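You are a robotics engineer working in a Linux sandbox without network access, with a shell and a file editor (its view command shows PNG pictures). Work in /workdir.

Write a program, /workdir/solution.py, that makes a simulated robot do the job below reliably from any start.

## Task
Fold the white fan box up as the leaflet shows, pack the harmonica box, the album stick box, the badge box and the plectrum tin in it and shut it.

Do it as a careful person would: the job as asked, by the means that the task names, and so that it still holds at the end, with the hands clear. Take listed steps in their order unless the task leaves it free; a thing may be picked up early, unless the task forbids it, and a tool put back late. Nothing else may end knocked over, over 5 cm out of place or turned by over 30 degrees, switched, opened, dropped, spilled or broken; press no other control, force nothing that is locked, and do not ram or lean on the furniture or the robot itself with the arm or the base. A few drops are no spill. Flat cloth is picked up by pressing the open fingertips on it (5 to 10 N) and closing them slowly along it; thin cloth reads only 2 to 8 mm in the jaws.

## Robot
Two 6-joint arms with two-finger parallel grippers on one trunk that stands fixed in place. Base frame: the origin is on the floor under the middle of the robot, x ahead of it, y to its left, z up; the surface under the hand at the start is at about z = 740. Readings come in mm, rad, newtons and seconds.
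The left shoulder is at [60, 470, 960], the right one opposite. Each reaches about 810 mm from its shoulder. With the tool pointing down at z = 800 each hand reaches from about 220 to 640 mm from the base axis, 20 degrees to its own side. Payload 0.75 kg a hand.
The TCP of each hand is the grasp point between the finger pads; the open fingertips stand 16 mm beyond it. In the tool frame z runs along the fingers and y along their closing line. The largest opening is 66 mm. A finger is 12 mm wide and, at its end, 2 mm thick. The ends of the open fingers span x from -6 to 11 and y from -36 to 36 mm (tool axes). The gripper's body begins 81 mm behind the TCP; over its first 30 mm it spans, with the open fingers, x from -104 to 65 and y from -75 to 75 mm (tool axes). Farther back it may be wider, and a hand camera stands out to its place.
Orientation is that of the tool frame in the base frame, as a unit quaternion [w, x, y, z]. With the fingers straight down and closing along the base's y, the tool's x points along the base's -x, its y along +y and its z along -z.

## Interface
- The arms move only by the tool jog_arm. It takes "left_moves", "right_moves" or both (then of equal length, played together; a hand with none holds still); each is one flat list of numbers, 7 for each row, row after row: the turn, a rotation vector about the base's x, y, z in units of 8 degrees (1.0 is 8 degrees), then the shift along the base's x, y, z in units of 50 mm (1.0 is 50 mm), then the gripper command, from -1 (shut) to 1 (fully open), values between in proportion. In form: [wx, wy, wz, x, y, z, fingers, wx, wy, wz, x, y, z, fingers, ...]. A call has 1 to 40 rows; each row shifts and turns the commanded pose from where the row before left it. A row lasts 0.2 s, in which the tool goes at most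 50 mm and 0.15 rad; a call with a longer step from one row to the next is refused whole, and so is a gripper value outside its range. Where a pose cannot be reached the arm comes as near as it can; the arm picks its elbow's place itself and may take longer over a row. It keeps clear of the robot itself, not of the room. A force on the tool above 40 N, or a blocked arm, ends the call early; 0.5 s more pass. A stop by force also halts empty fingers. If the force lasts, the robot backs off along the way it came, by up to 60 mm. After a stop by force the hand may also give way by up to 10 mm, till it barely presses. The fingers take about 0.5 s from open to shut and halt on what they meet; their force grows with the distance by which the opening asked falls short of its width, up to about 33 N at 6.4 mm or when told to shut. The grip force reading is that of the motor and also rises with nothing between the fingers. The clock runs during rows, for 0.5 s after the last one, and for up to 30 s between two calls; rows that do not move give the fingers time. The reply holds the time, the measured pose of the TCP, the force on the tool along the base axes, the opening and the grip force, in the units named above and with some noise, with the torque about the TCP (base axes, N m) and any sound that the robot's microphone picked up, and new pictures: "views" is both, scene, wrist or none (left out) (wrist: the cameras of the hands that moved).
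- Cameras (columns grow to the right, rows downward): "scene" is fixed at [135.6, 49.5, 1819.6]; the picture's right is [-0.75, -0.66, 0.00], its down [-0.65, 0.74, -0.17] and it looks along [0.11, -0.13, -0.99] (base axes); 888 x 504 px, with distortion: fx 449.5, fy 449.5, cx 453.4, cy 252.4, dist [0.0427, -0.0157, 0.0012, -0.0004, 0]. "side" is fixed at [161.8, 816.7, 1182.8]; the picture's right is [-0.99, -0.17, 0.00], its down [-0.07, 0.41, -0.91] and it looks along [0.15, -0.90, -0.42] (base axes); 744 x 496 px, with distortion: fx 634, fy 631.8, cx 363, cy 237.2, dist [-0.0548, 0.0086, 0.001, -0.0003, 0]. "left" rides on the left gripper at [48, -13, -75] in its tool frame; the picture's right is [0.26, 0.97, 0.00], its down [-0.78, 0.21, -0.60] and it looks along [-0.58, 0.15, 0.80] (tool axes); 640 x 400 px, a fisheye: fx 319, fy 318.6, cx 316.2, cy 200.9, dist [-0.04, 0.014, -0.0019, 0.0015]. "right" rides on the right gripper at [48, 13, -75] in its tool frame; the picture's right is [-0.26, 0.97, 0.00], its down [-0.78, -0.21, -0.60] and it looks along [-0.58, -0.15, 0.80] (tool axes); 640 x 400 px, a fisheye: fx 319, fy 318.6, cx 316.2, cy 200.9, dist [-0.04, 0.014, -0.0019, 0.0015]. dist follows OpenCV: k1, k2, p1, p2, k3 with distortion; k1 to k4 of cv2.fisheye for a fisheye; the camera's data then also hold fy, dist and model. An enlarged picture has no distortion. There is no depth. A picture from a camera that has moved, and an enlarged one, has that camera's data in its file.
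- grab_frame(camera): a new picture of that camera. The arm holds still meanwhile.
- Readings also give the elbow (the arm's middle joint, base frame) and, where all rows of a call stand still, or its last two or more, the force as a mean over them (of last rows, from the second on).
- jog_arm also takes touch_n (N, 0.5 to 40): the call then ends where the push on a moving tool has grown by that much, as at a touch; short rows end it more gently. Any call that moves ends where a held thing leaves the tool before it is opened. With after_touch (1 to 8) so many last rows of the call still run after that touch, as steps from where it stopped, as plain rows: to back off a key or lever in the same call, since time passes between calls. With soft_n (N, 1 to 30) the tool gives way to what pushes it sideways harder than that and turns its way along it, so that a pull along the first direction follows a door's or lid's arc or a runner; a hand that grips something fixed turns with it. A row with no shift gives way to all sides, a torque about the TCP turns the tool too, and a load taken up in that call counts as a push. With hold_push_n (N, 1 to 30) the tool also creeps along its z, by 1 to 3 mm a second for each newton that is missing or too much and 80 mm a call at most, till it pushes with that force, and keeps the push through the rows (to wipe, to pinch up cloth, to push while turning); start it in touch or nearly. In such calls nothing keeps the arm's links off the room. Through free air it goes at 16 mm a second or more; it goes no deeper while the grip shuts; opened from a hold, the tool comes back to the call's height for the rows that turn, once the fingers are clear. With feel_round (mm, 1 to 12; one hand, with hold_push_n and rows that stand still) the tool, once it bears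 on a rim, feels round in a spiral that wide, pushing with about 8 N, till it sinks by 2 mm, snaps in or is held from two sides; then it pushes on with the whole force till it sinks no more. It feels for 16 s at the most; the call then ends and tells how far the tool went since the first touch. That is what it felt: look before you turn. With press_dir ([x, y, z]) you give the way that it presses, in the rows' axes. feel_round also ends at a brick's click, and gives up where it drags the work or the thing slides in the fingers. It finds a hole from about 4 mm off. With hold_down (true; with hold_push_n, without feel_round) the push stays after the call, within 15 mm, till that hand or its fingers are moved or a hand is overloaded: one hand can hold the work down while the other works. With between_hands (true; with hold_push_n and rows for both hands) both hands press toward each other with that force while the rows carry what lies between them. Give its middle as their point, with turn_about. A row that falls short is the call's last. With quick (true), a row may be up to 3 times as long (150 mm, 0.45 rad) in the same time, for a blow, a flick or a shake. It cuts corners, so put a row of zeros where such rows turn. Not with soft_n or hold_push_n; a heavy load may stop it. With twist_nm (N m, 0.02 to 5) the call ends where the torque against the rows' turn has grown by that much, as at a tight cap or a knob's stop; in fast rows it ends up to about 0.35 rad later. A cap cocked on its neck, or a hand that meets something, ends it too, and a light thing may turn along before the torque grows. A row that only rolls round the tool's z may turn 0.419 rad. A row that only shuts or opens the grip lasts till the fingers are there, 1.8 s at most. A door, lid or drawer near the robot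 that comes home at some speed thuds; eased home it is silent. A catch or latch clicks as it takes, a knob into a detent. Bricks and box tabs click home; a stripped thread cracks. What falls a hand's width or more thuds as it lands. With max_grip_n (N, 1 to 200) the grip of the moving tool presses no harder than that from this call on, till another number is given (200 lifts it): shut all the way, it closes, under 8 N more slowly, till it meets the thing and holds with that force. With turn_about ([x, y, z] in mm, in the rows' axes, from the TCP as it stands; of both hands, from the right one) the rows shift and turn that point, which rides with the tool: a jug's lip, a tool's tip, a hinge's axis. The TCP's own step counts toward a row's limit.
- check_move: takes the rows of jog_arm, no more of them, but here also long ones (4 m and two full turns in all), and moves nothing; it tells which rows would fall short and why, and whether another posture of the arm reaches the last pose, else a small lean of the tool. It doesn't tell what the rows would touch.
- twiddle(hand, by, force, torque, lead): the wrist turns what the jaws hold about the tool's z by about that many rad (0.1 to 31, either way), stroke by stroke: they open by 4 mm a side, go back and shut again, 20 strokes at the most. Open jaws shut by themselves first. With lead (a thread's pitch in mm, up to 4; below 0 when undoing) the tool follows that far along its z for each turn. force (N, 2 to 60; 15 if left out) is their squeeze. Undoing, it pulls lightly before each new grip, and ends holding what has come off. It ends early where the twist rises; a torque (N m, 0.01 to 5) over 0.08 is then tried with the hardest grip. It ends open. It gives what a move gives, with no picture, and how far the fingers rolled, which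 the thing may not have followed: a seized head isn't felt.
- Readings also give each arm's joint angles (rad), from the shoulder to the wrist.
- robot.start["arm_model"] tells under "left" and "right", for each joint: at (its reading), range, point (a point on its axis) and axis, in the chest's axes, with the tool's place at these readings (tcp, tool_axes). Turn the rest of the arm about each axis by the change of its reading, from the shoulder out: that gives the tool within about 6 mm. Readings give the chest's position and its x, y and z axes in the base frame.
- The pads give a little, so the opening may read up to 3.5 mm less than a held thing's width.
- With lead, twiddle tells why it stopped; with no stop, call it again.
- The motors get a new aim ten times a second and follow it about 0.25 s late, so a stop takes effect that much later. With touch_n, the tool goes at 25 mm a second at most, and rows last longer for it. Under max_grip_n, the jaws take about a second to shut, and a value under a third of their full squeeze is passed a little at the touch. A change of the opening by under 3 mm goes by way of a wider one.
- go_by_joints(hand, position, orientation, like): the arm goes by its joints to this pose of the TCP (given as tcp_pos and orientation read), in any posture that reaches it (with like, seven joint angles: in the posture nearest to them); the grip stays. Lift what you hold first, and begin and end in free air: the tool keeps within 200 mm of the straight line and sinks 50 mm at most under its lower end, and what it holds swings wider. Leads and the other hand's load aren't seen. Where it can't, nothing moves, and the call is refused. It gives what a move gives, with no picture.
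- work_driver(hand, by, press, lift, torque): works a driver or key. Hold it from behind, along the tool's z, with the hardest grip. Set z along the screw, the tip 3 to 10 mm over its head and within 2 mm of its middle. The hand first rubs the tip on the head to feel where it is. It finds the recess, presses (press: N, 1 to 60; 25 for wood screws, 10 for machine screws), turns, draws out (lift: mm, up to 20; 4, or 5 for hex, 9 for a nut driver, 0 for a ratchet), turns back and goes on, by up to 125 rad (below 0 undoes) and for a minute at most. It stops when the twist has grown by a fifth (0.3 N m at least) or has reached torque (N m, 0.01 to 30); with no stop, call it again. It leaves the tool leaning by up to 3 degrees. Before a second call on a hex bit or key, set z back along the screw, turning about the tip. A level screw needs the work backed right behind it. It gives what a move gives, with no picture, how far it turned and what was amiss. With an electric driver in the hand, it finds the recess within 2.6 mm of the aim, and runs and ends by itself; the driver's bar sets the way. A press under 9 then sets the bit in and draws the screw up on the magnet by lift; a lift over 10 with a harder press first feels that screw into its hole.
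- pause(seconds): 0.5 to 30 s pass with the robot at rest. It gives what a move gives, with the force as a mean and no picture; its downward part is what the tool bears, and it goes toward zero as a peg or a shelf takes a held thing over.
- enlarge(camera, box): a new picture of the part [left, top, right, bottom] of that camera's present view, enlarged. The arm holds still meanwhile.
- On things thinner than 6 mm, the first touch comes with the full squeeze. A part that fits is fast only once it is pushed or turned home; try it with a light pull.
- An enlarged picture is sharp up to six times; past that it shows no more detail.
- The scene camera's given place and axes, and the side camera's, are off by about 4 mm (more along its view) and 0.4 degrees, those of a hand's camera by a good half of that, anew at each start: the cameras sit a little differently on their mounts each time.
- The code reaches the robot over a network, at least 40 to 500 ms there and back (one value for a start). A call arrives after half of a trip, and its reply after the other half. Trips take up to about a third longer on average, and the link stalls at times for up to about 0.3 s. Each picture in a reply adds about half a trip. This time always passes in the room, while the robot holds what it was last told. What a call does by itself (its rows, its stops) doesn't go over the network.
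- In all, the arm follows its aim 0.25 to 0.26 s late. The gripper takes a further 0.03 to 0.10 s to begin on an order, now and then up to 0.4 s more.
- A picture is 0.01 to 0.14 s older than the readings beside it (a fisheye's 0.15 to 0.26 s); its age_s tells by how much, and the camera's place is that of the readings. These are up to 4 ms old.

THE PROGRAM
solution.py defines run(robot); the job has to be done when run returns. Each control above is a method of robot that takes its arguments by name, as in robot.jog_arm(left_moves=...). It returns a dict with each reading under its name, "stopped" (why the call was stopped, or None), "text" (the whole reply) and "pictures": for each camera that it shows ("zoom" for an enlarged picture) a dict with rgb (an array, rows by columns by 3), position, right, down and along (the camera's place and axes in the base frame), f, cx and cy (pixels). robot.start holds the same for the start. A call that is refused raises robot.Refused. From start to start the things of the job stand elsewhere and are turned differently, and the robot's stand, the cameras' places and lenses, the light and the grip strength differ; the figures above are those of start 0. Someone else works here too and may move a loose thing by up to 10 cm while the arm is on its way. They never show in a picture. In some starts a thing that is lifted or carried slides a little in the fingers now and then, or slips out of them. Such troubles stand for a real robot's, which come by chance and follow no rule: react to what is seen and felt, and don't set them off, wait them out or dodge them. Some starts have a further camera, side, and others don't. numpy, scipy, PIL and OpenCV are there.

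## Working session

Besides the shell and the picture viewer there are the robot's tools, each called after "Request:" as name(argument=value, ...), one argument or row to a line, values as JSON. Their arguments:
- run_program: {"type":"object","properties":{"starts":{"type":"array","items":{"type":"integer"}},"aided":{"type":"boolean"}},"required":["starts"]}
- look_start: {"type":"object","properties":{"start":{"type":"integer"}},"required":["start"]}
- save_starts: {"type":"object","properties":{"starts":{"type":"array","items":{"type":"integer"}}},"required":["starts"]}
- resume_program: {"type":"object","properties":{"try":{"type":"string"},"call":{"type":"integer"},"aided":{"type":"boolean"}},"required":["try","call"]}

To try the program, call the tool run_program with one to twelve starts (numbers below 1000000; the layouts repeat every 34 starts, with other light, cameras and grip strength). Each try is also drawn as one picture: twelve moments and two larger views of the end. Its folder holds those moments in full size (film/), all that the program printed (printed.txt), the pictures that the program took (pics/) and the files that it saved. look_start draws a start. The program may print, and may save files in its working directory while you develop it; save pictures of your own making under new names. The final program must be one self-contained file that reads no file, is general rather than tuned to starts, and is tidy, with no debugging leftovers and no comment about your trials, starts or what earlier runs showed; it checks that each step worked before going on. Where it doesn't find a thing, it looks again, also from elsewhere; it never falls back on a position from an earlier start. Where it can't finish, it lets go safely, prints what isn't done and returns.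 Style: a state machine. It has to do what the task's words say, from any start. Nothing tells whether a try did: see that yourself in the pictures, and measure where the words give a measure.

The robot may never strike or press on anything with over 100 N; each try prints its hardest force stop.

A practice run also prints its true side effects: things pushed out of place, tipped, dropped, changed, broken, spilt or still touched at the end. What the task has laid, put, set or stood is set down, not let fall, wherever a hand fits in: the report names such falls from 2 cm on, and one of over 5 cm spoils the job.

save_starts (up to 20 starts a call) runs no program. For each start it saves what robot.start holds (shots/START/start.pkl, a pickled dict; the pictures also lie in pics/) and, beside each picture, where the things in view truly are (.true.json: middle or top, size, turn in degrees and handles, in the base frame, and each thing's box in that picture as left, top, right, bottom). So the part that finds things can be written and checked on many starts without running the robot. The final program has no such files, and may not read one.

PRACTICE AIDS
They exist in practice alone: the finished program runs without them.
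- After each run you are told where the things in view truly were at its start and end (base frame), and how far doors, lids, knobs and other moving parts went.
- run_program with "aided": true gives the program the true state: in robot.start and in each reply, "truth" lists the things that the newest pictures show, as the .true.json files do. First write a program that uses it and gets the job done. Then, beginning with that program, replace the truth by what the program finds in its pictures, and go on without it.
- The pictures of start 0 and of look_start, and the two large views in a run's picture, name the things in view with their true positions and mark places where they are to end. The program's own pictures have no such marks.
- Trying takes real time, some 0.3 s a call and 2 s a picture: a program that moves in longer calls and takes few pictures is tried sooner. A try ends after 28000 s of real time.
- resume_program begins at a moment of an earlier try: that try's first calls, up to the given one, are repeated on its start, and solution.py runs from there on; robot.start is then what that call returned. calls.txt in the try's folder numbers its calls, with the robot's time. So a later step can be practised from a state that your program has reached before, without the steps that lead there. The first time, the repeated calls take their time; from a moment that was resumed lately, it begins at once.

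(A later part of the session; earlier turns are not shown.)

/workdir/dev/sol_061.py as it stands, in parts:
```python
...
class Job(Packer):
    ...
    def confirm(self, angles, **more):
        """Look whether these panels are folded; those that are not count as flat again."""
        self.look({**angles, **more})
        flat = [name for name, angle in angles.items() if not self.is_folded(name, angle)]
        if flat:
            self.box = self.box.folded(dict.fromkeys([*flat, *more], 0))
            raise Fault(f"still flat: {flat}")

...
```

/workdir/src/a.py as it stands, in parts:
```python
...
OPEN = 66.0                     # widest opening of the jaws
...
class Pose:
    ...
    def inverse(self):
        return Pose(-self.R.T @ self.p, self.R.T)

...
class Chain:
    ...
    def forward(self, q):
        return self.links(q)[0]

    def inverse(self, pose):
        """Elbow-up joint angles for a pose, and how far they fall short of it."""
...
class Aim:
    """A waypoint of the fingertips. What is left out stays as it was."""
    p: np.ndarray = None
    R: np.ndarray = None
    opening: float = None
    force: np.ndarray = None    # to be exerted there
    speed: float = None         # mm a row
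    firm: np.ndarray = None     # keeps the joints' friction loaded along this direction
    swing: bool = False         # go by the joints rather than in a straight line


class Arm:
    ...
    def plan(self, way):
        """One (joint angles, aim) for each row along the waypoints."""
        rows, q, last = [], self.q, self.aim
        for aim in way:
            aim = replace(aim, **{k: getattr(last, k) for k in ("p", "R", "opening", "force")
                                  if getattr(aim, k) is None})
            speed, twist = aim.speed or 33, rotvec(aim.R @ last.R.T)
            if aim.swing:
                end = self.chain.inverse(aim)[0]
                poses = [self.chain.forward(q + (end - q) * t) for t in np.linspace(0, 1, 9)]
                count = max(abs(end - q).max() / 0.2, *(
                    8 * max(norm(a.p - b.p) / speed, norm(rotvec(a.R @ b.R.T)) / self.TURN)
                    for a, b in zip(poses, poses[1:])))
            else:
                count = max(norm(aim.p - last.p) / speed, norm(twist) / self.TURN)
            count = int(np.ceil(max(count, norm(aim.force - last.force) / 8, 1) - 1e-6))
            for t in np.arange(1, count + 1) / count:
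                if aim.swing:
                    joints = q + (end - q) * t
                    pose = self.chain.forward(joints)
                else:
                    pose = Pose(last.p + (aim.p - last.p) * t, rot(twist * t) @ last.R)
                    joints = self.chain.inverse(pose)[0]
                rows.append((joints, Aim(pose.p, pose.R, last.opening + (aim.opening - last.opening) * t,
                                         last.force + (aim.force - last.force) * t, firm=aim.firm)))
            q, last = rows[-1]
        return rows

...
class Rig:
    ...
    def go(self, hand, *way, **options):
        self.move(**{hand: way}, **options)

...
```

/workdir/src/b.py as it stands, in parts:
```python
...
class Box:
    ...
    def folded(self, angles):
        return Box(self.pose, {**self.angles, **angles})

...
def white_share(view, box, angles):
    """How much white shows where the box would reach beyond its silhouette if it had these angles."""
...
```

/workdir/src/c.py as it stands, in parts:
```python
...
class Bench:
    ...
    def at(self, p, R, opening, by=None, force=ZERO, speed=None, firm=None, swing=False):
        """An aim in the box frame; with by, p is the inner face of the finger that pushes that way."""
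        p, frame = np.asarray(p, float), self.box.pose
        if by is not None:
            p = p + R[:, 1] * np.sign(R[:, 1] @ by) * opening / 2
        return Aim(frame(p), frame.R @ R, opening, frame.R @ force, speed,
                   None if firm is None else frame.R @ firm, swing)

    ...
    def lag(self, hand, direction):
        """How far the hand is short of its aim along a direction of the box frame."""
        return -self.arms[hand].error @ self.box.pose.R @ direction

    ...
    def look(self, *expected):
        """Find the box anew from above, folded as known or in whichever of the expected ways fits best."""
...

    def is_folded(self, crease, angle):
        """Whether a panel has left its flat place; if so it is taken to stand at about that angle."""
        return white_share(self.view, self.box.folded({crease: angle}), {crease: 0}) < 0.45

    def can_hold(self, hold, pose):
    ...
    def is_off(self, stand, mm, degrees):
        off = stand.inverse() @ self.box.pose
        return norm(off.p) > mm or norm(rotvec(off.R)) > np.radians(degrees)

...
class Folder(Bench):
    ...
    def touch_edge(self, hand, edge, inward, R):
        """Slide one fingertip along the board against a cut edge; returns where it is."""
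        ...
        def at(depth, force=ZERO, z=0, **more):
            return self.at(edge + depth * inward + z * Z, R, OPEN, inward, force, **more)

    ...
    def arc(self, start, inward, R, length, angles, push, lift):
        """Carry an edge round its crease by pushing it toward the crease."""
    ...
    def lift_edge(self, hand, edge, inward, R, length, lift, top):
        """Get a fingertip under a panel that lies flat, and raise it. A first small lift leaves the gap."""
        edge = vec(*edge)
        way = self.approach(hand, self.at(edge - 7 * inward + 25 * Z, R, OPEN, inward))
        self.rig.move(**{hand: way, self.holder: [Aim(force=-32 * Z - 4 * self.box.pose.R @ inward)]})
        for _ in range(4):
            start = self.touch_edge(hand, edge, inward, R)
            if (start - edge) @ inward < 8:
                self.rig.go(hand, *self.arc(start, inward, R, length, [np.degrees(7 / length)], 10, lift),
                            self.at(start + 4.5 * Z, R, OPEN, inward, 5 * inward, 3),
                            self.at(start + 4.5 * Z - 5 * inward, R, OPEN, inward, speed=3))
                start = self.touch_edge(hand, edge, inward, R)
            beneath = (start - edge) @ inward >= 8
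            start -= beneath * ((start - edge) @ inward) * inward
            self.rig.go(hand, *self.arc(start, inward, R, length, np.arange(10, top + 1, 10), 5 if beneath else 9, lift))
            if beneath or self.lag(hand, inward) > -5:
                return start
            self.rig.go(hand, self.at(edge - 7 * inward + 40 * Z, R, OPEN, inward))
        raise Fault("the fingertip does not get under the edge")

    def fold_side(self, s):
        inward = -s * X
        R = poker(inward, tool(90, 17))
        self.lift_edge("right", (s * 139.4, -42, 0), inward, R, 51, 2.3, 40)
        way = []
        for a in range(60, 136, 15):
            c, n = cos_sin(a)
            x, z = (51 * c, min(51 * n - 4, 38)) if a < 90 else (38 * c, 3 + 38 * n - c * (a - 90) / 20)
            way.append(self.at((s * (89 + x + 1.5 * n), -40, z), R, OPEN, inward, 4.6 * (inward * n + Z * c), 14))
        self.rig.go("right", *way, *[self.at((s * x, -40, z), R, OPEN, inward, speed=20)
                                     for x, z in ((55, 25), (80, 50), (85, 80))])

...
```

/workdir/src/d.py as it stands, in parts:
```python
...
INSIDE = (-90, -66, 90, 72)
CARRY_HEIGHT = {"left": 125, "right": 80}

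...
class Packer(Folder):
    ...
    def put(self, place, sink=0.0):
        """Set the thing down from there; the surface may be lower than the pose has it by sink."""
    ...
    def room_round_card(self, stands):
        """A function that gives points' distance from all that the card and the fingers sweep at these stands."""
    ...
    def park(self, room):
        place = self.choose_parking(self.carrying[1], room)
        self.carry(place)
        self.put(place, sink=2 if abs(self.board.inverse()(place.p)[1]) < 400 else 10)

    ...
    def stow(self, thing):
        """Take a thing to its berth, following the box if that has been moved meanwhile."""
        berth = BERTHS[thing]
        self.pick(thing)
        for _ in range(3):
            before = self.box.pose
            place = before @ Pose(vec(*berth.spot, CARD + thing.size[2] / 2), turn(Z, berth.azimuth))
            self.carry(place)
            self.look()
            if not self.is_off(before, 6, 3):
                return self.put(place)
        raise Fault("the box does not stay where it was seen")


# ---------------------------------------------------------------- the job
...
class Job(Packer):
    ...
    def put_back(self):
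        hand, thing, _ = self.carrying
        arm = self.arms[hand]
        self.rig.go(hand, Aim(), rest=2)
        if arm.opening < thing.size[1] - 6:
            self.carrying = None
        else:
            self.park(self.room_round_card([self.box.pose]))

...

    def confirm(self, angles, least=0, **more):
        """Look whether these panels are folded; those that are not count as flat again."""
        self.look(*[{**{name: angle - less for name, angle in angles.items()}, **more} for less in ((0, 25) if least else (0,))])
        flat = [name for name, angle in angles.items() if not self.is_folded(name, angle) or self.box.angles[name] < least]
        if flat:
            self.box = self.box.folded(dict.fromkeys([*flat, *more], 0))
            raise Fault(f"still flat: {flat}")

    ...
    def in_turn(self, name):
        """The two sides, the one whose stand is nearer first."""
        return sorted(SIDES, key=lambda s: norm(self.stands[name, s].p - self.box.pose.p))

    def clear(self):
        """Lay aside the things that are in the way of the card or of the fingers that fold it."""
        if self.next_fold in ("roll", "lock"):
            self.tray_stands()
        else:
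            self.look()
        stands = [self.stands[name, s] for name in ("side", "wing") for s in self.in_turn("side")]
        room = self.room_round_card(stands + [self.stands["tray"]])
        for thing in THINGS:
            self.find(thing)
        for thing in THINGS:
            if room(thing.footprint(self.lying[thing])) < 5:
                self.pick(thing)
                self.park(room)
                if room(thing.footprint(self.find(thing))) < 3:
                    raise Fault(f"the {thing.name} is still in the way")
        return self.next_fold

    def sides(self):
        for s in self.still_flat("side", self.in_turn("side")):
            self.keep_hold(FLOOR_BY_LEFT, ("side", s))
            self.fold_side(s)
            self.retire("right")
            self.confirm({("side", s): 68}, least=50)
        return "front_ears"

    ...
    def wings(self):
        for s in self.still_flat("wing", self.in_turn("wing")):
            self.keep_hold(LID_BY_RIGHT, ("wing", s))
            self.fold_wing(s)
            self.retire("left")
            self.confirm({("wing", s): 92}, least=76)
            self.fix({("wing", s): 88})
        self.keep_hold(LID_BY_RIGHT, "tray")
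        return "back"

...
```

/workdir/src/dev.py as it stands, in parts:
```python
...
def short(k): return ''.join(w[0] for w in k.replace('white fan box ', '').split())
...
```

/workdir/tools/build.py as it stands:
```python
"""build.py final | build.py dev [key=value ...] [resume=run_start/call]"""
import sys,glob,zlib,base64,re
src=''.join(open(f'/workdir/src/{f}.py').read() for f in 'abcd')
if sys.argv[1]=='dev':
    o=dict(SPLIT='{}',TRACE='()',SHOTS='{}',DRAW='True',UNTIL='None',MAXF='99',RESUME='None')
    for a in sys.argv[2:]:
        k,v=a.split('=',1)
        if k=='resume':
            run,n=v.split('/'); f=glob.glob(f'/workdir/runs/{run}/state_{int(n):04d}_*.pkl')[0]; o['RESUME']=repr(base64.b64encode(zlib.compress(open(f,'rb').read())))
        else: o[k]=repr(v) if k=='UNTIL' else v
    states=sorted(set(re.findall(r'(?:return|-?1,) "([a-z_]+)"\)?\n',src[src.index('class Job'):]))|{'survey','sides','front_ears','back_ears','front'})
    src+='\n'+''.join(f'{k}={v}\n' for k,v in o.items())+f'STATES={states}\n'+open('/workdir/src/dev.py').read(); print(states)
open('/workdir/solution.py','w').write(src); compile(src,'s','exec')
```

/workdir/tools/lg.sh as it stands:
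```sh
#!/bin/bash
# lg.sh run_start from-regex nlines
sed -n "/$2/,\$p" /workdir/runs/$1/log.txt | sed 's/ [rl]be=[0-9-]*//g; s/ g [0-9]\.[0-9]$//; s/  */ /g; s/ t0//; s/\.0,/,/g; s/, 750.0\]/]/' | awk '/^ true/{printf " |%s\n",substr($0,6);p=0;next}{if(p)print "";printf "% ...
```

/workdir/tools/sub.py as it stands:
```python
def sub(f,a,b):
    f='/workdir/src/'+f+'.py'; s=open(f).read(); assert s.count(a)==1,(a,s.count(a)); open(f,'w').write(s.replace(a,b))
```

```bash
cd /workdir && cat > /tmp/e.py <<'EOF'
exec(open('tools/sub.py').read())
sub('a','''                    joints = q + (end - q) * t
                    pose = self.chain.forward(joints)
''','''                    joints = q + (end - q) * t
                    pose = self.chain.forward(joints)
                    if pose.p[2] < min(last.p[2], aim.p[2]) - 1:
                        pose.p[2] = min(last.p[2], aim.p[2]) - 1
                        joints = self.chain.inverse(pose)[0]
''')
sub('a','swing: bool = False         # go by the joints rather than in a straight line','swing: bool = False         # go by the joints, though no lower than a straight line\'s lower end')
s=open('src/c.py').read()
a=s.index('        for _ in range(4):\n            start = self.touch_edge'); b=s.index('    def fold_side')
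s=s[:a]+'''        for attempt in range(3):
            if attempt:
                self.rig.go(hand, self.at(edge - 7 * inward + 40 * Z, R, OPEN, inward))
            start = self.touch_edge(hand, edge, inward, R)
            self.rig.go(hand, *self.arc(start, inward, R, length, [np.degrees(7 / length)], 10, lift),
                        self.at(start + 4.5 * Z, R, OPEN, inward, 5 * inward, 3),
                        self.at(start + 4.5 * Z - 5 * inward, R, OPEN, inward, speed=3))
            start = self.touch_edge(hand, edge, inward, R)
            self.rig.go(hand, *self.arc(start, inward, R, length, np.arange(10, top + 1, 10), 9, lift))
            if self.lag(hand, inward) > -5:
                break
        return start

'''+s[b:]
s=s.replace('''    def is_folded(self, crease, angle):
        """Whether a panel has left its flat place; if so it is taken to stand at about that angle."""
        return white_share(self.view, self.box.folded({crease: angle}), {crease: 0}) < 0.45
''','''    def is_folded(self, crease, angle, short):
        """Whether a panel stands at about this angle: no card shows where it would be if it lay flat or fell short."""
        return all(white_share(self.view, self.box.folded({crease: angle}), {crease: less}) < 0.45 for less in {0, short})
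''')
open('src/c.py','w').write(s)
sub('d','''    def confirm(self, angles, least=0, **more):''','''    def confirm(self, angles, short=0, **more):''')
sub('d','''        self.look(*[{**{name: angle - less for name, angle in angles.items()}, **more} for less in ((0, 25) if least else (0,))])
        flat = [name for name, angle in angles.items() if not self.is_folded(name, angle) or self.box.angles[name] < least]
''','''        self.look({**angles, **more})
        flat = [name for name, angle in angles.items() if not self.is_folded(name, angle, short)]
''')
sub('d','self.confirm({("side", s): 68}, least=50)','self.confirm({("side", s): 64}, short=25)')
sub('d','self.confirm({("wing", s): 92}, least=76)','self.confirm({("wing", s): 86}, short=55)')
sub('d','''            if not self.is_off(before, 6, 3):
                return self.put(place)
''','''            if not self.is_off(before, 6, 3):
                return self.put(place)
            if self.is_off(before, 25, 8):
                break
''')
sub('d','"left": 125, "right": 80','"left": 135, "right": 85')
sub('d','self.park(self.room_round_card([self.box.pose]))','self.park(self.room_for_work())')
sub('d','''        stands = [self.stands[name, s] for name in ("side", "wing") for s in self.in_turn("side")]
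        room = self.room_round_card(stands + [self.stands["tray"]])
''','''        room = self.room_for_work()
''')
sub('d','''    def clear(self):''','''    def room_for_work(self):
        stands = [self.stands[name, s] for name in ("side", "wing") for s in self.in_turn("side")]
        return self.room_round_card(stands + [self.stands["tray"]])

    def clear(self):''')
EOF
python3 /tmp/e.py; python3 tools/build.py dev >/dev/null; tools/lg.sh 061_start5 '^.28[0-9]. ' 34 150; tools/lg.sh 062_start1 '=== clear' 16 150;  grep -B14 -A3 'FAULT the plectrum tin does not lie' runs/062_start1/log.txt | cut -c1-150
```

```text
[280] 568s retire:856 l [ 9.2 42.4 131.9] err [ 1.1 -1.6 1.9] F [ 0.3 -0.7 -1.7] w 38.9
[282] look [ 355.2 -129.2] -17.3 be+=90 be-=90 w-=168 w+=87 back=-4 flap=57 20/0.06 127/0.60 cpu 0.4 | [351, -132, 772.0] -18.0 t18 lfe=90 wt=80 ls=89
 find album stick box [ 419.8 -370.7 758.3] yaw 97 tilt [-0.9 -0.6] | true [418, -374, 758.0] -84.0 0
[285] 578s pick:1294 r [ 81.6 -232.2 111.8] err [-1.9 2. 1.4] F [-0.3 0.3 2. ] w 64.1
[287] 579s pick:1296 r [ 135.6 -213. 83.6] err [ 2.1 -1.7 -2.7] F [-1.7 -0.1 0.1] w 64.1
 sight album stick box [ 421.4 -371.2 759. ] yaw 98 tilt [0. 0.] | true [418, -374, 758.0] -84.0 0
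[289] 581s pick:1307 r [ 133.2 -211.8 34.4] err [-2. -0.4 -0.6] F [ 1. -0.7 1.1] w 52.1
[290] 582s pick:1308 r [ 135.2 -210.9 8.3] err [-0. 0.5 1.3] F [ 0. -0.2 0.7] w 52.1
[291] 585s pick:1311 r [ 133.9 -212. 6.2] err [-1.3 -0.6 -0.8] F [ 0.3 -0.1 1.5] w 28.8 g 20.7
[292] 586s pick:1317 r [ 136. -210.6 22.1] err [0.8 0.7 0.1] F [ 0.6 0.1 -2.5] w 28.8 g 21.2
[293] 593s put:1348 r [ 0.1 -15.6 66.5] err [1.7 1.4 0.3] F [-0.1 0. 0.8] w 28.8 g 20.4
 load [-5.3 2.4 4.5] [-0.5 -4. 0.4]
[295] 595s put:1351 r [ -4.7 -22.1 27.6] err [-0.7 -0.1 0.9] F [-0.5 1.5 0.6] w 28.8 g 20.5
[296] 596s put:1352 r [ -3. -22.7 11.1] err [ 1. -0.7 -0.1] F [-0.4 0.5 0.9] w 28.8 g 20.3
[297] 600s let_go:1363 r [ -2.7 -24.4 86.2] err [ 1.3 -2.3 0.1] F [ 0.1 0.3 -2.7] w 37.2
 sight album stick box [ 347.3 -148.4 756.6] yaw 73 tilt [0.2 0. ] | true [347, -152, 761.0] 73.0 0
[299] 601s retire:856 r [ -2.7 -25.1 131.6] err [ 1.3 -3. 1.6] F [ 0.2 -0.2 -1.6] w 37.2
[301] look [ 349.3 -137.3] -18.5 be+=90 be-=90 w-=173 w+=87 back=11 flap=47 182/0.61 183/0.62 cpu 0.4 | [348, -137] -19.0 lfe=90 ls=89 wt=80 fw=90 iw=
 find badge box [ 480.9 -382.8 758.2] yaw 103 tilt [-0.3 0.5] | true [479, -387, 758.0] -77.0 0
[304] 608s pick:1294 r [ 173.4 -148.7 106.4] err [-0.3 -4.3 -4.3] F [0.3 0.6 1.5] w 65.8
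[306] 609s pick:1296 r [ 204. -192.2 88.1] err [ 1.3 -1. 1.9] F [1. 0.6 0.9] w 65.8
 sight badge box [ 481.9 -383.8 756.8] yaw 13 tilt [-0. 0.1] | true [479, -387, 758.0] -77.0 0
[308] 611s pick:1307 r [ 203.5 -190.6 33.8] err [-0.5 1.1 0.9] F [0.7 0.3 1.1] w 65.8
[309] 613s pick:1308 r [ 203.9 -189. 4.7] err [-0.1 2.7 -0.1] F [ 1. -0.3 0.9] w 65.8
[310] 615s pick:1311 r [ 204.3 -190.1 3.7] err [ 0.3 1.6 -1.1] F [ 1.1 -0.3 4.9] w 42.5 g 21.4
[311] 616s pick:1317 r [ 204.5 -190.2 20.2] err [0.5 1.4 0.4] F [ 0.6 0. -1.3] w 42.5 g 21.7
[312] 620s put:1348 r [-52.9 -5.6 66.4] err [-3. 3.2 0.5] F [0.1 0.1 1.2] w 42.5 g 21.4
 load [-0. -1.8 -0.1] [0.5 0.1 0.3]
[314] 622s put:1351 r [-47.4 -11.3 20.7] err [ 2.5 -0.8 -1.1] F [-0.6 0.6 0.7] w 42.5 g 21.8
[315] 624s put:1352 r [-48.2 -11.4 6.3] err [ 1.7 -0.9 -0. ] F [ 0.7 -1.2 3.3] w 42.5 g 21.5
[316] 627s let_go:1363 r [-49.9 -10.9 84.1] err [ 0.1 -0.4 2.8] F [ 0.5 0.1 -1.7] w 51.2
 sight badge box [ 299.6 -131.6 760.1] yaw 162 tilt [-0. 0.1] | true [300, -134, 761.0] -109.0 0
[318] 628s retire:856 r [-49.6 -9.7 131.9] err [0.4 0.8 1.9] F [ 1.1 0.4 -1.1] w 51.2
[320] look [ 349.3 -137.3] -18.5 be+=90 be-=90 w-=178 w+=87 back=11 flap=47 187/0.62 186/0.62 cpu 0.4 | [348, -137] -19.0 lfe=90 ls=89 wt=80 fw=90 iw=
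=== clear [41] 62s
[42] look [ 454.8 -129.3] -0.6 349/0.91 349/0.91 cpu 0.2 | [462, -129] 0.0 
 find harmonica box 22 [522. 285.4 759.8] yaw 114 tilt [-1.2 0. ] | true [525, 288, 760.0] -65.0 0
 find album stick box 18 [ 383. -466.6 758. ] yaw 174 tilt [ 0.6 -0.6] | true [393, -467, 758.0] 175.0 0
 find badge box 18 [ 466.5 -469. 757.8] yaw 7 tilt [-0.4 0.7] | true [477, -469, 758.0] 97.0 0
 find plectrum tin 18 [435.4 216.3 758.2] yaw 27 tilt [-1.8 -1.8] | true [439, 218, 758.0] -100.0 0
 find plectrum tin 18 [435.4 216.3 758.2] yaw 45 tilt [-1.9 -1.9] | true [439, 218, 758.0] -100.0 0
[52] 71s pick:1350 l [-112. 288.4 111.9] err [-0.8 1.9 -1.3] F [-0.3 0.3 1.4] w 66.1
[54] 73s pick:1352 l [-51.1 283.3 89. ] err [ 1.7 2. -0. ] F [-3.1 3.4 0.1] w 66.1
 sight plectrum tin 18 [435.8 215.6 757.4] yaw 87 tilt [-4.1 -7.1] | true [439, 218, 758.0] -100.0 0
[56] 82s pick:1363 l [-20.2 349.3 33. ] err [-0.4 -2.6 0.7] F [-0.5 -0.5 0.7] w 66.1
[57] 83s pick:1364 l [-25.9 340.1 6.7] err [-1.6 -0.1 -0.7] F [-2. 0.3 1.1] w 66.1
[58] 85s pick:1367 l [-25. 339.7 5.8] err [-0.7 -0.5 -1.6] F [-0.1 0.9 1.1] w 39.8
[59] 86s pick:1369 l [-26. 339.1 5.9] err [-1.6 -1. -1.5] F [-1.6 -0.3 1.3] w 66.1
FAULT the plectrum tin is not squarely between the fingers
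[60] 88s recover:1548 l [-21.3 348.8 27.8] err [ 0.5 -0.9 -0.3] F [-0.3 -0.4 -2.3] w 66.1
[256] look [ 298.  -205.2] -21.8 back=22 flap=48 18/0.06 12/0.04 15/0.05 89/0.55 cpu 0.8
      true [300.0, -208.0, 763.0] -24.0 t10 rlw=86 rbe=91 bw=20 lf=47 rs=89 lbe=92 llw=87 lfe=90
[257] 510s carry:1402 l [21.2  9.8 67.1] err [-30.7  29.2  -3.9] F [ 2.3 -5.8 -2.1] w 47.3 g 25.1
[258] look [ 291.8 -210.2] -24.4 back=23 flap=39 161/0.76 161/0.76 cpu 0.3
      true [299.0, -209.0, 750.0] -24.0 t0 rbe=91 rs=89 wt=81 bw=21 lbe=92 iw=98 fw=90 rfe=90 ls=89 lfe=90
[259] 513s carry:1402 l [21.5 15.7 67.7] err [-30.4  35.1  -3.2] F [-0.4 -1.5 -0.2] w 47.3 g 24.2
[260] look [ 291.8 -210.2] -24.4 back=23 flap=39 163/0.78 162/0.78 cpu 0.3
      true [299.0, -209.0, 750.0] -24.0 t0 rbe=91 rs=89 wt=81 bw=21 lbe=92 iw=98 fw=90 rfe=90 ls=89 lfe=90
   load [ 6.1 -0.9 -2.1] [-0.9 -4.2  0. ]
[262] 515s put:1410 l [18.8 13.6 35.8] err [-36.4  37.9   9.4] F [ 2.3 -4.9 -1. ] w 47.3 g 24.8
[263] 517s put:1411 l [13.9 16.1 14.4] err [-41.4  40.4   3.5] F [ 4.  -6.7 -0.8] w 47.3 g 24.7
[264] 520s let_go:1422 l [18.8 11.7 87.5] err [-36.5  36.   -1.9] F [ 1.1  0.7 -1.3] w 56.1 g 0.0
[265] 521s retire:878 l [ 17.1  12.8 113.1] err [-38.2  37.1 -16.9] F [-0.7  1.6 -0.4] w 56.1 g 0.0
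   find plectrum tin 18 [ 309.5 -194.7  758.2] yaw 45 tilt [-1.7 -0.1] | true [316.0, -195.0, 761.0] -26.0 0
FAULT the plectrum tin does not lie where it should
[268] 526s retire:878 l [-375.2  314.6  210.3] err [-0.3  1.3 -0.7] F [ 0.4 -2.6 -0.2] w 56.1 g 0.1
[270] 527s retire:878 r [-184.7 -109.2  210.1] err [-0.  -3.6 -0.9] F [-0.3  0.5  0.3] w 40.3 g 0.0
=== pack [271] 528s
```

Request:
run_program(
  starts=[5,30,10,13,28,1,6,17,18,20,24,32],
  aided=true,
)

```text
start 5: the program ran to its end; ended at 652 s after 373 calls; force stops 0; side effects: none; picture: runs/064_start5/film.png
truly, at the start (base frame, mm): white fan box middle [362.0, -79.0, 750.0], turned 0.0 degrees; harmonica box middle [460.0, 323.0, 760.0], turned 176.0 degrees; white fan box inside top [362.0, -77.0, 752.0], turned 0.0 degrees; album stick box middle [418.0, -374.0, 758.0], turned -84.0 degrees; badge box middle [479.0, -387.0, 758.0], turned -78.0 degrees; plectrum tin middle [297.0, 362.0, 758.0], turned -168.0 degrees; white fan box wall top middle [362.0, -205.0, 750.0], turned to -0.0 degrees (shut 90.0, open 0.0); white fan box front wall middle [362.0, -176.0, 750.0], turned to -0.0 degrees (shut 90.0, open 0.0); white fan box inner wall middle [362.0, -233.0, 750.0], turned to -0.0 degrees (shut 90.0, open 0.0); white fan box right front ear middle [477.0, -176.0, 750.0], turned to -0.0 degrees (shut 90.0, open 0.0); white fan box right side middle [477.0, -79.0, 750.0], turned to 0.0 degrees (shut 90.0, open 0.0); white fan box left front ear middle [247.0, -176.0, 750.0], turned to -0.0 degrees (shut 90.0, open 0.0); box leaflet middle [633.0, -77.0, 873.0], turned -94.0 degrees; packing project board middle [347.0, -20.0, 744.0], turned -90.0 degrees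; white fan box left side middle [247.0, -79.0, 750.0], turned to 0.0 degrees (shut 90.0, open 0.0); white fan box left lid wing middle [258.0, 114.0, 750.0], turned to 0.0 degrees (shut 90.0, open 0.0)
truly, at the end (base frame, mm): white fan box middle [396.0, -88.0, 750.0], turned -1.0 degrees; harmonica box middle [402.0, -44.0, 763.0], turned 179.0 degrees; white fan box inside top [396.0, -86.0, 752.0], turned -1.0 degrees; album stick box middle [390.0, -109.0, 761.0], turned 87.0 degrees; badge box middle [346.0, -99.0, 761.0], turned -92.0 degrees; plectrum tin middle [446.0, -109.0, 761.0], turned 53.0 degrees; white fan box left front ear middle [334.0, -155.0, 776.0], turned to 89.6 degrees (shut 90.0, open 0.0); white fan box left side middle [306.0, -86.0, 776.0], turned to 89.2 degrees (shut 90.0, open 0.0); white fan box left lid wing middle [311.0, -82.0, 782.0], turned to 87.8 degrees (shut 90.0, open 0.0); white fan box wall top middle [394.0, -157.0, 802.0], turned to 85.3 degrees (shut 90.0, open 0.0); white fan box front wall middle [394.0, -160.0, 776.0], turned to 89.5 degrees (shut 90.0, open 0.0); white fan box lid flap middle [394.0, -148.0, 781.0], turned to 87.4 degrees (shut 90.0, open 0.0); white fan box inner wall middle [394.0, -153.0, 777.0], turned to 93.9 degrees (shut 90.0, open 0.0); white fan box left back ear middle [337.0, -18.0, 776.0], turned to 89.6 degrees (shut 90.0, open 0.0); white fan box lid middle [396.0, -81.0, 802.0], turned to 92.3 degrees (shut 90.0, open 0.0); packing project board middle [346.0, -20.0, 744.0], turned -90.0 degrees
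truly, parts that move: white fan box wall top turns from 90 (shut) to 0 (open) degrees: -0 at the start, -0 to 97.9 on the way, 85.3 at the end; white fan box front wall turns from 90 (shut) to 0 (open) degrees: -0 at the start, -0.1 to 99.5 on the way, 89.5 at the end; white fan box inner wall turns from 90 (shut) to 0 (open) degrees: -0 at the start, -0.6 to 108.5 on the way, 93.9 at the end; white fan box right front ear turns from 90 (shut) to 0 (open) degrees: -0 at the start, -0.3 to 135.5 on the way, 89.6 at the end; white fan box right side turns from 90 (shut) to 0 (open) degrees: 0 at the start, 0 to 90.3 on the way, 89.2 at the end; white fan box left front ear turns from 90 (shut) to 0 (open) degrees: -0 at the start, -0.9 to 135.4 on the way, 89.6 at the end; white fan box left side turns from 90 (shut) to 0 (open) degrees: 0 at the start, 0 to 90 on the way, 89.2 at the end; white fan box left lid wing turns from 90 (shut) to 0 (open) degrees: 0 at the start, 0 to 90.2 on the way, 87.8 at the end
pack: the harmonica box does not lie where it should
The box is folded, packed and shut.

start 30: the program ran to its end; ended at 799 s after 377 calls; force stops 0; side effects: none; picture: runs/064_start30/film.png
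truly, at the start (base frame, mm): white fan box middle [412.0, -29.0, 750.0], turned 0.0 degrees; harmonica box middle [320.0, 434.0, 759.0], turned -13.0 degrees; white fan box inside top [412.0, -27.0, 752.0], turned 0.0 degrees; album stick box middle [431.0, -280.0, 758.0], turned -8.0 degrees; badge box middle [433.0, -347.0, 758.0], turned -155.0 degrees; plectrum tin middle [493.0, 309.0, 758.0], turned 148.0 degrees; white fan box left lid wing middle [308.0, 164.0, 750.0], turned to 0.0 degrees (shut 90.0, open 0.0); white fan box left front ear middle [297.0, -126.0, 750.0], turned to -0.0 degrees (shut 90.0, open 0.0); white fan box left back ear middle [298.0, 68.0, 750.0], turned to 0.0 degrees (shut 90.0, open 0.0); white fan box lid middle [412.0, 161.0, 750.0], turned to 0.0 degrees (shut 90.0, open 0.0); white fan box wall top middle [412.0, -155.0, 750.0], turned to 0.0 degrees (shut 90.0, open 0.0); white fan box inner wall middle [412.0, -183.0, 750.0], turned to 0.0 degrees (shut 90.0, open 0.0); white fan box front wall middle [412.0, -126.0, 750.0], turned to -0.0 degrees (shut 90.0, open 0.0); white fan box back wall middle [412.0, 69.0, 750.0], turned to -0.0 degrees (shut 90.0, open 0.0); white fan box lid flap middle [412.0, 248.0, 750.0], turned to 0.0 degrees (shut 90.0, open 0.0); white fan box left side middle [297.0, -29.0, 750.0], turned to -0.0 degrees (shut 90.0, open 0.0)
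truly, at the end (base frame, mm): white fan box middle [400.0, -88.0, 750.0], turned -1.0 degrees; harmonica box middle [404.0, -45.0, 763.0], turned 178.0 degrees; white fan box inside top [400.0, -86.0, 752.0], turned -1.0 degrees; album stick box middle [397.0, -107.0, 761.0], turned 88.0 degrees; badge box middle [349.0, -100.0, 761.0], turned 179.0 degrees; plectrum tin middle [455.0, -113.0, 761.0], turned 8.0 degrees; white fan box left front ear middle [338.0, -155.0, 776.0], turned to 89.6 degrees (shut 90.0, open 0.0); white fan box left side middle [311.0, -86.0, 776.0], turned to 89.1 degrees (shut 90.0, open 0.0); white fan box left lid wing middle [315.0, -82.0, 784.0], turned to 87.8 degrees (shut 90.0, open 0.0); white fan box wall top middle [398.0, -157.0, 802.0], turned to 85.2 degrees (shut 90.0, open 0.0); white fan box lid flap middle [399.0, -148.0, 783.0], turned to 88.1 degrees (shut 90.0, open 0.0); white fan box front wall middle [398.0, -160.0, 776.0], turned to 89.5 degrees (shut 90.0, open 0.0); white fan box inner wall middle [398.0, -153.0, 777.0], turned to 94.0 degrees (shut 90.0, open 0.0); white fan box left back ear middle [341.0, -18.0, 776.0], turned to 89.5 degrees (shut 90.0, open 0.0); white fan box lid middle [400.0, -81.0, 803.0], turned to 91.4 degrees (shut 90.0, open 0.0); white fan box right front ear middle [458.0, -158.0, 776.0], turned to 89.6 degrees (shut 90.0, open 0.0)
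truly, parts that move: white fan box left lid wing turns from 90 (shut) to 0 (open) degrees: 0 at the start, 0 to 89.6 on the way, 87.8 at the end; white fan box left front ear turns from 90 (shut) to 0 (open) degrees: -0 at the start, -0.9 to 136 on the way, 89.6 at the end; white fan box left back ear turns from 90 (shut) to 0 (open) degrees: 0 at the start, -1 to 172 on the way, 89.5 at the end; white fan box lid turns from 90 (shut) to 0 (open) degrees: 0 at the start, -1.2 to 91.4 on the way, 91.4 at the end; white fan box wall top turns from 90 (shut) to 0 (open) degrees: 0 at the start, 0 to 98.2 on the way, 85.2 at the end; white fan box inner wall turns from 90 (shut) to 0 (open) degrees: 0 at the start, -0.5 to 109 on the way, 94 at the end; white fan box front wall turns from 90 (shut) to 0 (open) degrees: -0 at the start, -0 to 99.8 on the way, 89.5 at the end; white fan box back wall turns from 90 (shut) to 0 (open) degrees: -0 at the start, -0.2 to 90.6 on the way, 86.5 at the end
pack: the album stick box is not squarely between the fingers
The box is folded, packed and shut.

start 10: the program ran to its end; ended at 606 s after 332 calls; force stops 0; side effects: none; picture: runs/064_start10/film.png
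truly, at the start (base frame, mm): white fan box middle [412.0, -79.0, 750.0], turned 0.0 degrees; harmonica box middle [516.0, 343.0, 760.0], turned 159.0 degrees; white fan box inside top [412.0, -77.0, 752.0], turned 0.0 degrees; album stick box middle [450.0, -363.0, 758.0], turned 125.0 degrees; badge box middle [258.0, -253.0, 758.0], turned 36.0 degrees; plectrum tin middle [316.0, 269.0, 758.0], turned 77.0 degrees; white fan box wall top middle [412.0, -205.0, 750.0], turned to -0.0 degrees (shut 90.0, open 0.0); white fan box front wall middle [412.0, -176.0, 750.0], turned to -0.0 degrees (shut 90.0, open 0.0); white fan box inner wall middle [412.0, -233.0, 750.0], turned to -0.0 degrees (shut 90.0, open 0.0); white fan box left front ear middle [297.0, -176.0, 750.0], turned to -0.0 degrees (shut 90.0, open 0.0); white fan box left side middle [297.0, -79.0, 750.0], turned to 0.0 degrees (shut 90.0, open 0.0); white fan box right front ear middle [526.0, -176.0, 750.0], turned to -0.0 degrees (shut 90.0, open 0.0); white fan box left lid wing middle [308.0, 114.0, 750.0], turned to 0.0 degrees (shut 90.0, open 0.0); white fan box left back ear middle [298.0, 18.0, 750.0], turned to 0.0 degrees (shut 90.0, open 0.0); packing project board middle [397.0, -20.0, 744.0], turned -90.0 degrees; white fan box right side middle [527.0, -79.0, 750.0], turned to 0.0 degrees (shut 90.0, open 0.0)
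truly, at the end (base frame, mm): white fan box middle [399.0, -86.0, 750.0], turned 1.0 degrees; harmonica box middle [408.0, -38.0, 763.0], turned -178.0 degrees; white fan box inside top [399.0, -85.0, 752.0], turned 1.0 degrees; album stick box middle [396.0, -106.0, 761.0], turned -90.0 degrees; badge box middle [348.0, -98.0, 761.0], turned 1.0 degrees; plectrum tin middle [458.0, -103.0, 761.0], turned 144.0 degrees; white fan box left front ear middle [340.0, -155.0, 777.0], turned to 89.6 degrees (shut 90.0, open 0.0); white fan box left side middle [310.0, -87.0, 776.0], turned to 88.9 degrees (shut 90.0, open 0.0); white fan box left lid wing middle [313.0, 8.0, 860.0], turned to 86.5 degrees (shut 90.0, open 0.0); white fan box wall top middle [400.0, -155.0, 802.0], turned to 82.8 degrees (shut 90.0, open 0.0); white fan box front wall middle [400.0, -158.0, 776.0], turned to 89.5 degrees (shut 90.0, open 0.0); white fan box inner wall middle [400.0, -151.0, 777.0], turned to 96.3 degrees (shut 90.0, open 0.0); white fan box left back ear middle [338.0, -20.0, 777.0], turned to 92.2 degrees (shut 90.0, open 0.0); white fan box lid flap middle [398.0, 21.0, 936.0], turned to 49.8 degrees (shut 90.0, open 0.0); white fan box lid middle [398.0, 27.0, 854.0], turned to 35.6 degrees (shut 90.0, open 0.0); white fan box right front ear middle [461.0, -154.0, 777.0], turned to 89.7 degrees (shut 90.0, open 0.0)
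truly, parts that move: white fan box wall top turns from 90 (shut) to 0 (open) degrees: -0 at the start, -0 to 98.2 on the way, 82.8 at the end; white fan box front wall turns from 90 (shut) to 0 (open) degrees: -0 at the start, -0 to 101.9 on the way, 89.5 at the end; white fan box inner wall turns from 90 (shut) to 0 (open) degrees: -0 at the start, -0.7 to 108.7 on the way, 96.3 at the end; white fan box left front ear turns from 90 (shut) to 0 (open) degrees: -0 at the start, -0.9 to 139 on the way, 89.6 at the end; white fan box left side turns from 90 (shut) to 0 (open) degrees: 0 at the start, 0 to 90.4 on the way, 88.9 at the end; white fan box right front ear turns from 90 (shut) to 0 (open) degrees: -0 at the start, -0 to 139.9 on the way, 89.7 at the end; white fan box left lid wing turns from 90 (shut) to 0 (open) degrees: 0 at the start, 0 to 89.6 on the way, 86.5 at the end; white fan box left back ear turns from 90 (shut) to 0 (open) degrees: 0 at the start, -0.9 to 172 on the way, 92.2 at the end
shut: the lid has sprung open again
The box is folded, packed and shut.

start 13: the program ran to its end; ended at 727 s after 354 calls; force stops 0; side effects: none; picture: runs/064_start13/film.png
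truly, at the start (base frame, mm): white fan box middle [462.0, -29.0, 750.0], turned 0.0 degrees; harmonica box middle [492.0, 347.0, 760.0], turned 39.0 degrees; white fan box inside top [462.0, -27.0, 752.0], turned 0.0 degrees; album stick box middle [362.0, -380.0, 755.0], turned -3.0 degrees; badge box middle [488.0, -351.0, 758.0], turned 129.0 degrees; plectrum tin middle [309.0, 256.0, 758.0], turned -173.0 degrees; white fan box left front ear middle [347.0, -126.0, 750.0], turned to -0.0 degrees (shut 90.0, open 0.0); white fan box left side middle [347.0, -29.0, 750.0], turned to 0.0 degrees (shut 90.0, open 0.0); white fan box wall top middle [462.0, -155.0, 750.0], turned to -0.0 degrees (shut 90.0, open 0.0); white fan box front wall middle [462.0, -126.0, 750.0], turned to -0.0 degrees (shut 90.0, open 0.0); white fan box inner wall middle [462.0, -183.0, 750.0], turned to 0.0 degrees (shut 90.0, open 0.0); white fan box left back ear middle [348.0, 68.0, 750.0], turned to 0.0 degrees (shut 90.0, open 0.0); white fan box left lid wing middle [358.0, 164.0, 750.0], turned to 0.0 degrees (shut 90.0, open 0.0); packing project board middle [447.0, 30.0, 744.0], turned -90.0 degrees; white fan box back wall middle [462.0, 68.0, 750.0], turned to -0.0 degrees (shut 90.0, open 0.0); white fan box right front ear middle [576.0, -126.0, 750.0], turned to -0.0 degrees (shut 90.0, open 0.0)
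truly, at the end (base frame, mm): white fan box middle [405.0, -84.0, 750.0], turned 1.0 degrees; harmonica box middle [410.0, -37.0, 763.0], turned 2.0 degrees; white fan box inside top [405.0, -82.0, 752.0], turned 1.0 degrees; album stick box middle [402.0, -105.0, 761.0], turned 91.0 degrees; badge box middle [355.0, -98.0, 761.0], turned 91.0 degrees; plectrum tin middle [458.0, -101.0, 761.0], turned -91.0 degrees; white fan box left front ear middle [347.0, -153.0, 776.0], turned to 89.6 degrees (shut 90.0, open 0.0); white fan box left side middle [316.0, -86.0, 776.0], turned to 89.2 degrees (shut 90.0, open 0.0); white fan box left lid wing middle [320.0, -82.0, 782.0], turned to 87.8 degrees (shut 90.0, open 0.0); white fan box wall top middle [407.0, -152.0, 802.0], turned to 82.9 degrees (shut 90.0, open 0.0); white fan box front wall middle [407.0, -156.0, 776.0], turned to 89.5 degrees (shut 90.0, open 0.0); white fan box lid flap middle [406.0, -144.0, 781.0], turned to 87.3 degrees (shut 90.0, open 0.0); white fan box inner wall middle [407.0, -148.0, 777.0], turned to 96.2 degrees (shut 90.0, open 0.0); white fan box left back ear middle [343.0, -17.0, 776.0], turned to 89.6 degrees (shut 90.0, open 0.0); white fan box lid middle [405.0, -77.0, 802.0], turned to 92.4 degrees (shut 90.0, open 0.0); white fan box back wall middle [403.0, -11.0, 776.0], turned to 87.5 degrees (shut 90.0, open 0.0)
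truly, parts that move: white fan box left front ear turns from 90 (shut) to 0 (open) degrees: -0 at the start, -1.1 to 137.4 on the way, 89.6 at the end; white fan box left side turns from 90 (shut) to 0 (open) degrees: 0 at the start, 0 to 90.1 on the way, 89.2 at the end; white fan box wall top turns from 90 (shut) to 0 (open) degrees: -0 at the start, -0 to 97.1 on the way, 82.9 at the end; white fan box front wall turns from 90 (shut) to 0 (open) degrees: -0 at the start, -0 to 99.2 on the way, 89.5 at the end; white fan box inner wall turns from 90 (shut) to 0 (open) degrees: 0 at the start, -0.7 to 108.3 on the way, 96.2 at the end; white fan box left back ear turns from 90 (shut) to 0 (open) degrees: 0 at the start, -1.1 to 172 on the way, 89.6 at the end; white fan box left lid wing turns from 90 (shut) to 0 (open) degrees: 0 at the start, 0 to 89.9 on the way, 87.8 at the end; white fan box back wall turns from 90 (shut) to 0 (open) degrees: -0 at the start, -0.2 to 90.6 on the way, 87.5 at the end
pack: the fingers do not get round the harmonica box
The box is folded, packed and shut.

start 28: the program ran to its end; ended at 696 s after 392 calls; force stops 0; side effects: none; picture: runs/064_start28/film.png
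truly, at the start (base frame, mm): white fan box middle [408.0, -24.0, 750.0], turned 0.0 degrees; harmonica box middle [401.0, 333.0, 760.0], turned 58.0 degrees; white fan box inside top [408.0, -23.0, 752.0], turned 0.0 degrees; album stick box middle [417.0, -374.0, 755.0], turned 179.0 degrees; badge box middle [482.0, -309.0, 758.0], turned 76.0 degrees; plectrum tin middle [246.0, 251.0, 758.0], turned -91.0 degrees; white fan box left front ear middle [293.0, -122.0, 750.0], turned to -0.0 degrees (shut 90.0, open 0.0); white fan box wall top middle [408.0, -150.0, 750.0], turned to -0.0 degrees (shut 90.0, open 0.0); white fan box front wall middle [408.0, -122.0, 750.0], turned to -0.0 degrees (shut 90.0, open 0.0); white fan box inner wall middle [408.0, -179.0, 750.0], turned to 0.0 degrees (shut 90.0, open 0.0); white fan box left side middle [293.0, -24.0, 750.0], turned to 0.0 degrees (shut 90.0, open 0.0); white fan box left back ear middle [293.0, 73.0, 750.0], turned to 0.0 degrees (shut 90.0, open 0.0); packing project board middle [393.0, 34.0, 744.0], turned -90.0 degrees; white fan box left lid wing middle [304.0, 168.0, 750.0], turned to 0.0 degrees (shut 90.0, open 0.0); white fan box right front ear middle [522.0, -122.0, 750.0], turned to -0.0 degrees (shut 90.0, open 0.0); white fan box back wall middle [408.0, 73.0, 750.0], turned to -0.0 degrees (shut 90.0, open 0.0)
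truly, at the end (base frame, mm): white fan box middle [399.0, -77.0, 750.0], turned 0.0 degrees; harmonica box middle [404.0, -32.0, 763.0], turned -179.0 degrees; white fan box inside top [399.0, -75.0, 752.0], turned 0.0 degrees; album stick box middle [396.0, -102.0, 761.0], turned -93.0 degrees; badge box middle [350.0, -91.0, 761.0], turned 90.0 degrees; plectrum tin middle [450.0, -99.0, 761.0], turned -24.0 degrees; white fan box left front ear middle [339.0, -145.0, 777.0], turned to 89.6 degrees (shut 90.0, open 0.0); white fan box left lid wing middle [314.0, -74.0, 788.0], turned to 88.1 degrees (shut 90.0, open 0.0); white fan box left side middle [310.0, -77.0, 776.0], turned to 89.0 degrees (shut 90.0, open 0.0); white fan box wall top middle [400.0, -146.0, 802.0], turned to 86.0 degrees (shut 90.0, open 0.0); white fan box lid flap middle [400.0, -137.0, 792.0], turned to 90.6 degrees (shut 90.0, open 0.0); white fan box front wall middle [400.0, -149.0, 776.0], turned to 89.4 degrees (shut 90.0, open 0.0); white fan box inner wall middle [400.0, -142.0, 777.0], turned to 93.1 degrees (shut 90.0, open 0.0); white fan box left back ear middle [339.0, -9.0, 776.0], turned to 89.4 degrees (shut 90.0, open 0.0); white fan box lid middle [399.0, -69.0, 807.0], turned to 88.0 degrees (shut 90.0, open 0.0); white fan box right front ear middle [460.0, -145.0, 777.0], turned to 89.6 degrees (shut 90.0, open 0.0)
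truly, parts that move: white fan box left front ear turns from 90 (shut) to 0 (open) degrees: -0 at the start, -0.9 to 138.3 on the way, 89.6 at the end; white fan box wall top turns from 90 (shut) to 0 (open) degrees: -0 at the start, -0 to 98.1 on the way, 86 at the end; white fan box front wall turns from 90 (shut) to 0 (open) degrees: -0 at the start, -0.1 to 100.7 on the way, 89.4 at the end; white fan box inner wall turns from 90 (shut) to 0 (open) degrees: 0 at the start, -0.6 to 108.7 on the way, 93.1 at the end; white fan box left side turns from 90 (shut) to 0 (open) degrees: 0 at the start, 0 to 90.5 on the way, 89 at the end; white fan box left back ear turns from 90 (shut) to 0 (open) degrees: 0 at the start, -0.9 to 172 on the way, 89.4 at the end; white fan box left lid wing turns from 90 (shut) to 0 (open) degrees: 0 at the start, 0 to 89.4 on the way, 88.1 at the end; white fan box right front ear turns from 90 (shut) to 0 (open) degrees: -0 at the start, -0.4 to 138.3 on the way, 89.6 at the end
shut: the lid does not go down flush
shut: the lid does not go down flush
shut: the lid does not go down flush
shut: the lid does not go down flush
shut: the lid does not go down flush
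Not done: the box is packed but not shut.

start 1: the program ran to its end; ended at 675 s after 359 calls; force stops 0; side effects: none; picture: runs/064_start1/film.png
truly, at the start (base frame, mm): white fan box middle [462.0, -129.0, 750.0], turned 0.0 degrees; harmonica box middle [525.0, 288.0, 760.0], turned -65.0 degrees; white fan box inside top [462.0, -127.0, 752.0], turned 0.0 degrees; album stick box middle [393.0, -467.0, 758.0], turned 175.0 degrees; badge box middle [477.0, -469.0, 758.0], turned 97.0 degrees; plectrum tin middle [439.0, 218.0, 758.0], turned -100.0 degrees; white fan box left lid wing middle [358.0, 64.0, 750.0], turned to 0.0 degrees (shut 90.0, open 0.0); white fan box left back ear middle [347.0, -32.0, 750.0], turned to 0.0 degrees (shut 90.0, open 0.0); white fan box left front ear middle [347.0, -226.0, 750.0], turned to -0.0 degrees (shut 90.0, open 0.0); white fan box inner wall middle [462.0, -283.0, 750.0], turned to -0.0 degrees (shut 90.0, open 0.0); white fan box lid middle [462.0, 60.0, 750.0], turned to 0.0 degrees (shut 90.0, open 0.0); white fan box wall top middle [462.0, -255.0, 750.0], turned to -0.0 degrees (shut 90.0, open 0.0); white fan box front wall middle [462.0, -226.0, 750.0], turned to -0.0 degrees (shut 90.0, open 0.0); white fan box lid flap middle [462.0, 148.0, 750.0], turned to 0.0 degrees (shut 90.0, open 0.0); white fan box back wall middle [462.0, -32.0, 750.0], turned to -0.0 degrees (shut 90.0, open 0.0); white fan box left side middle [347.0, -129.0, 750.0], turned to 0.0 degrees (shut 90.0, open 0.0)
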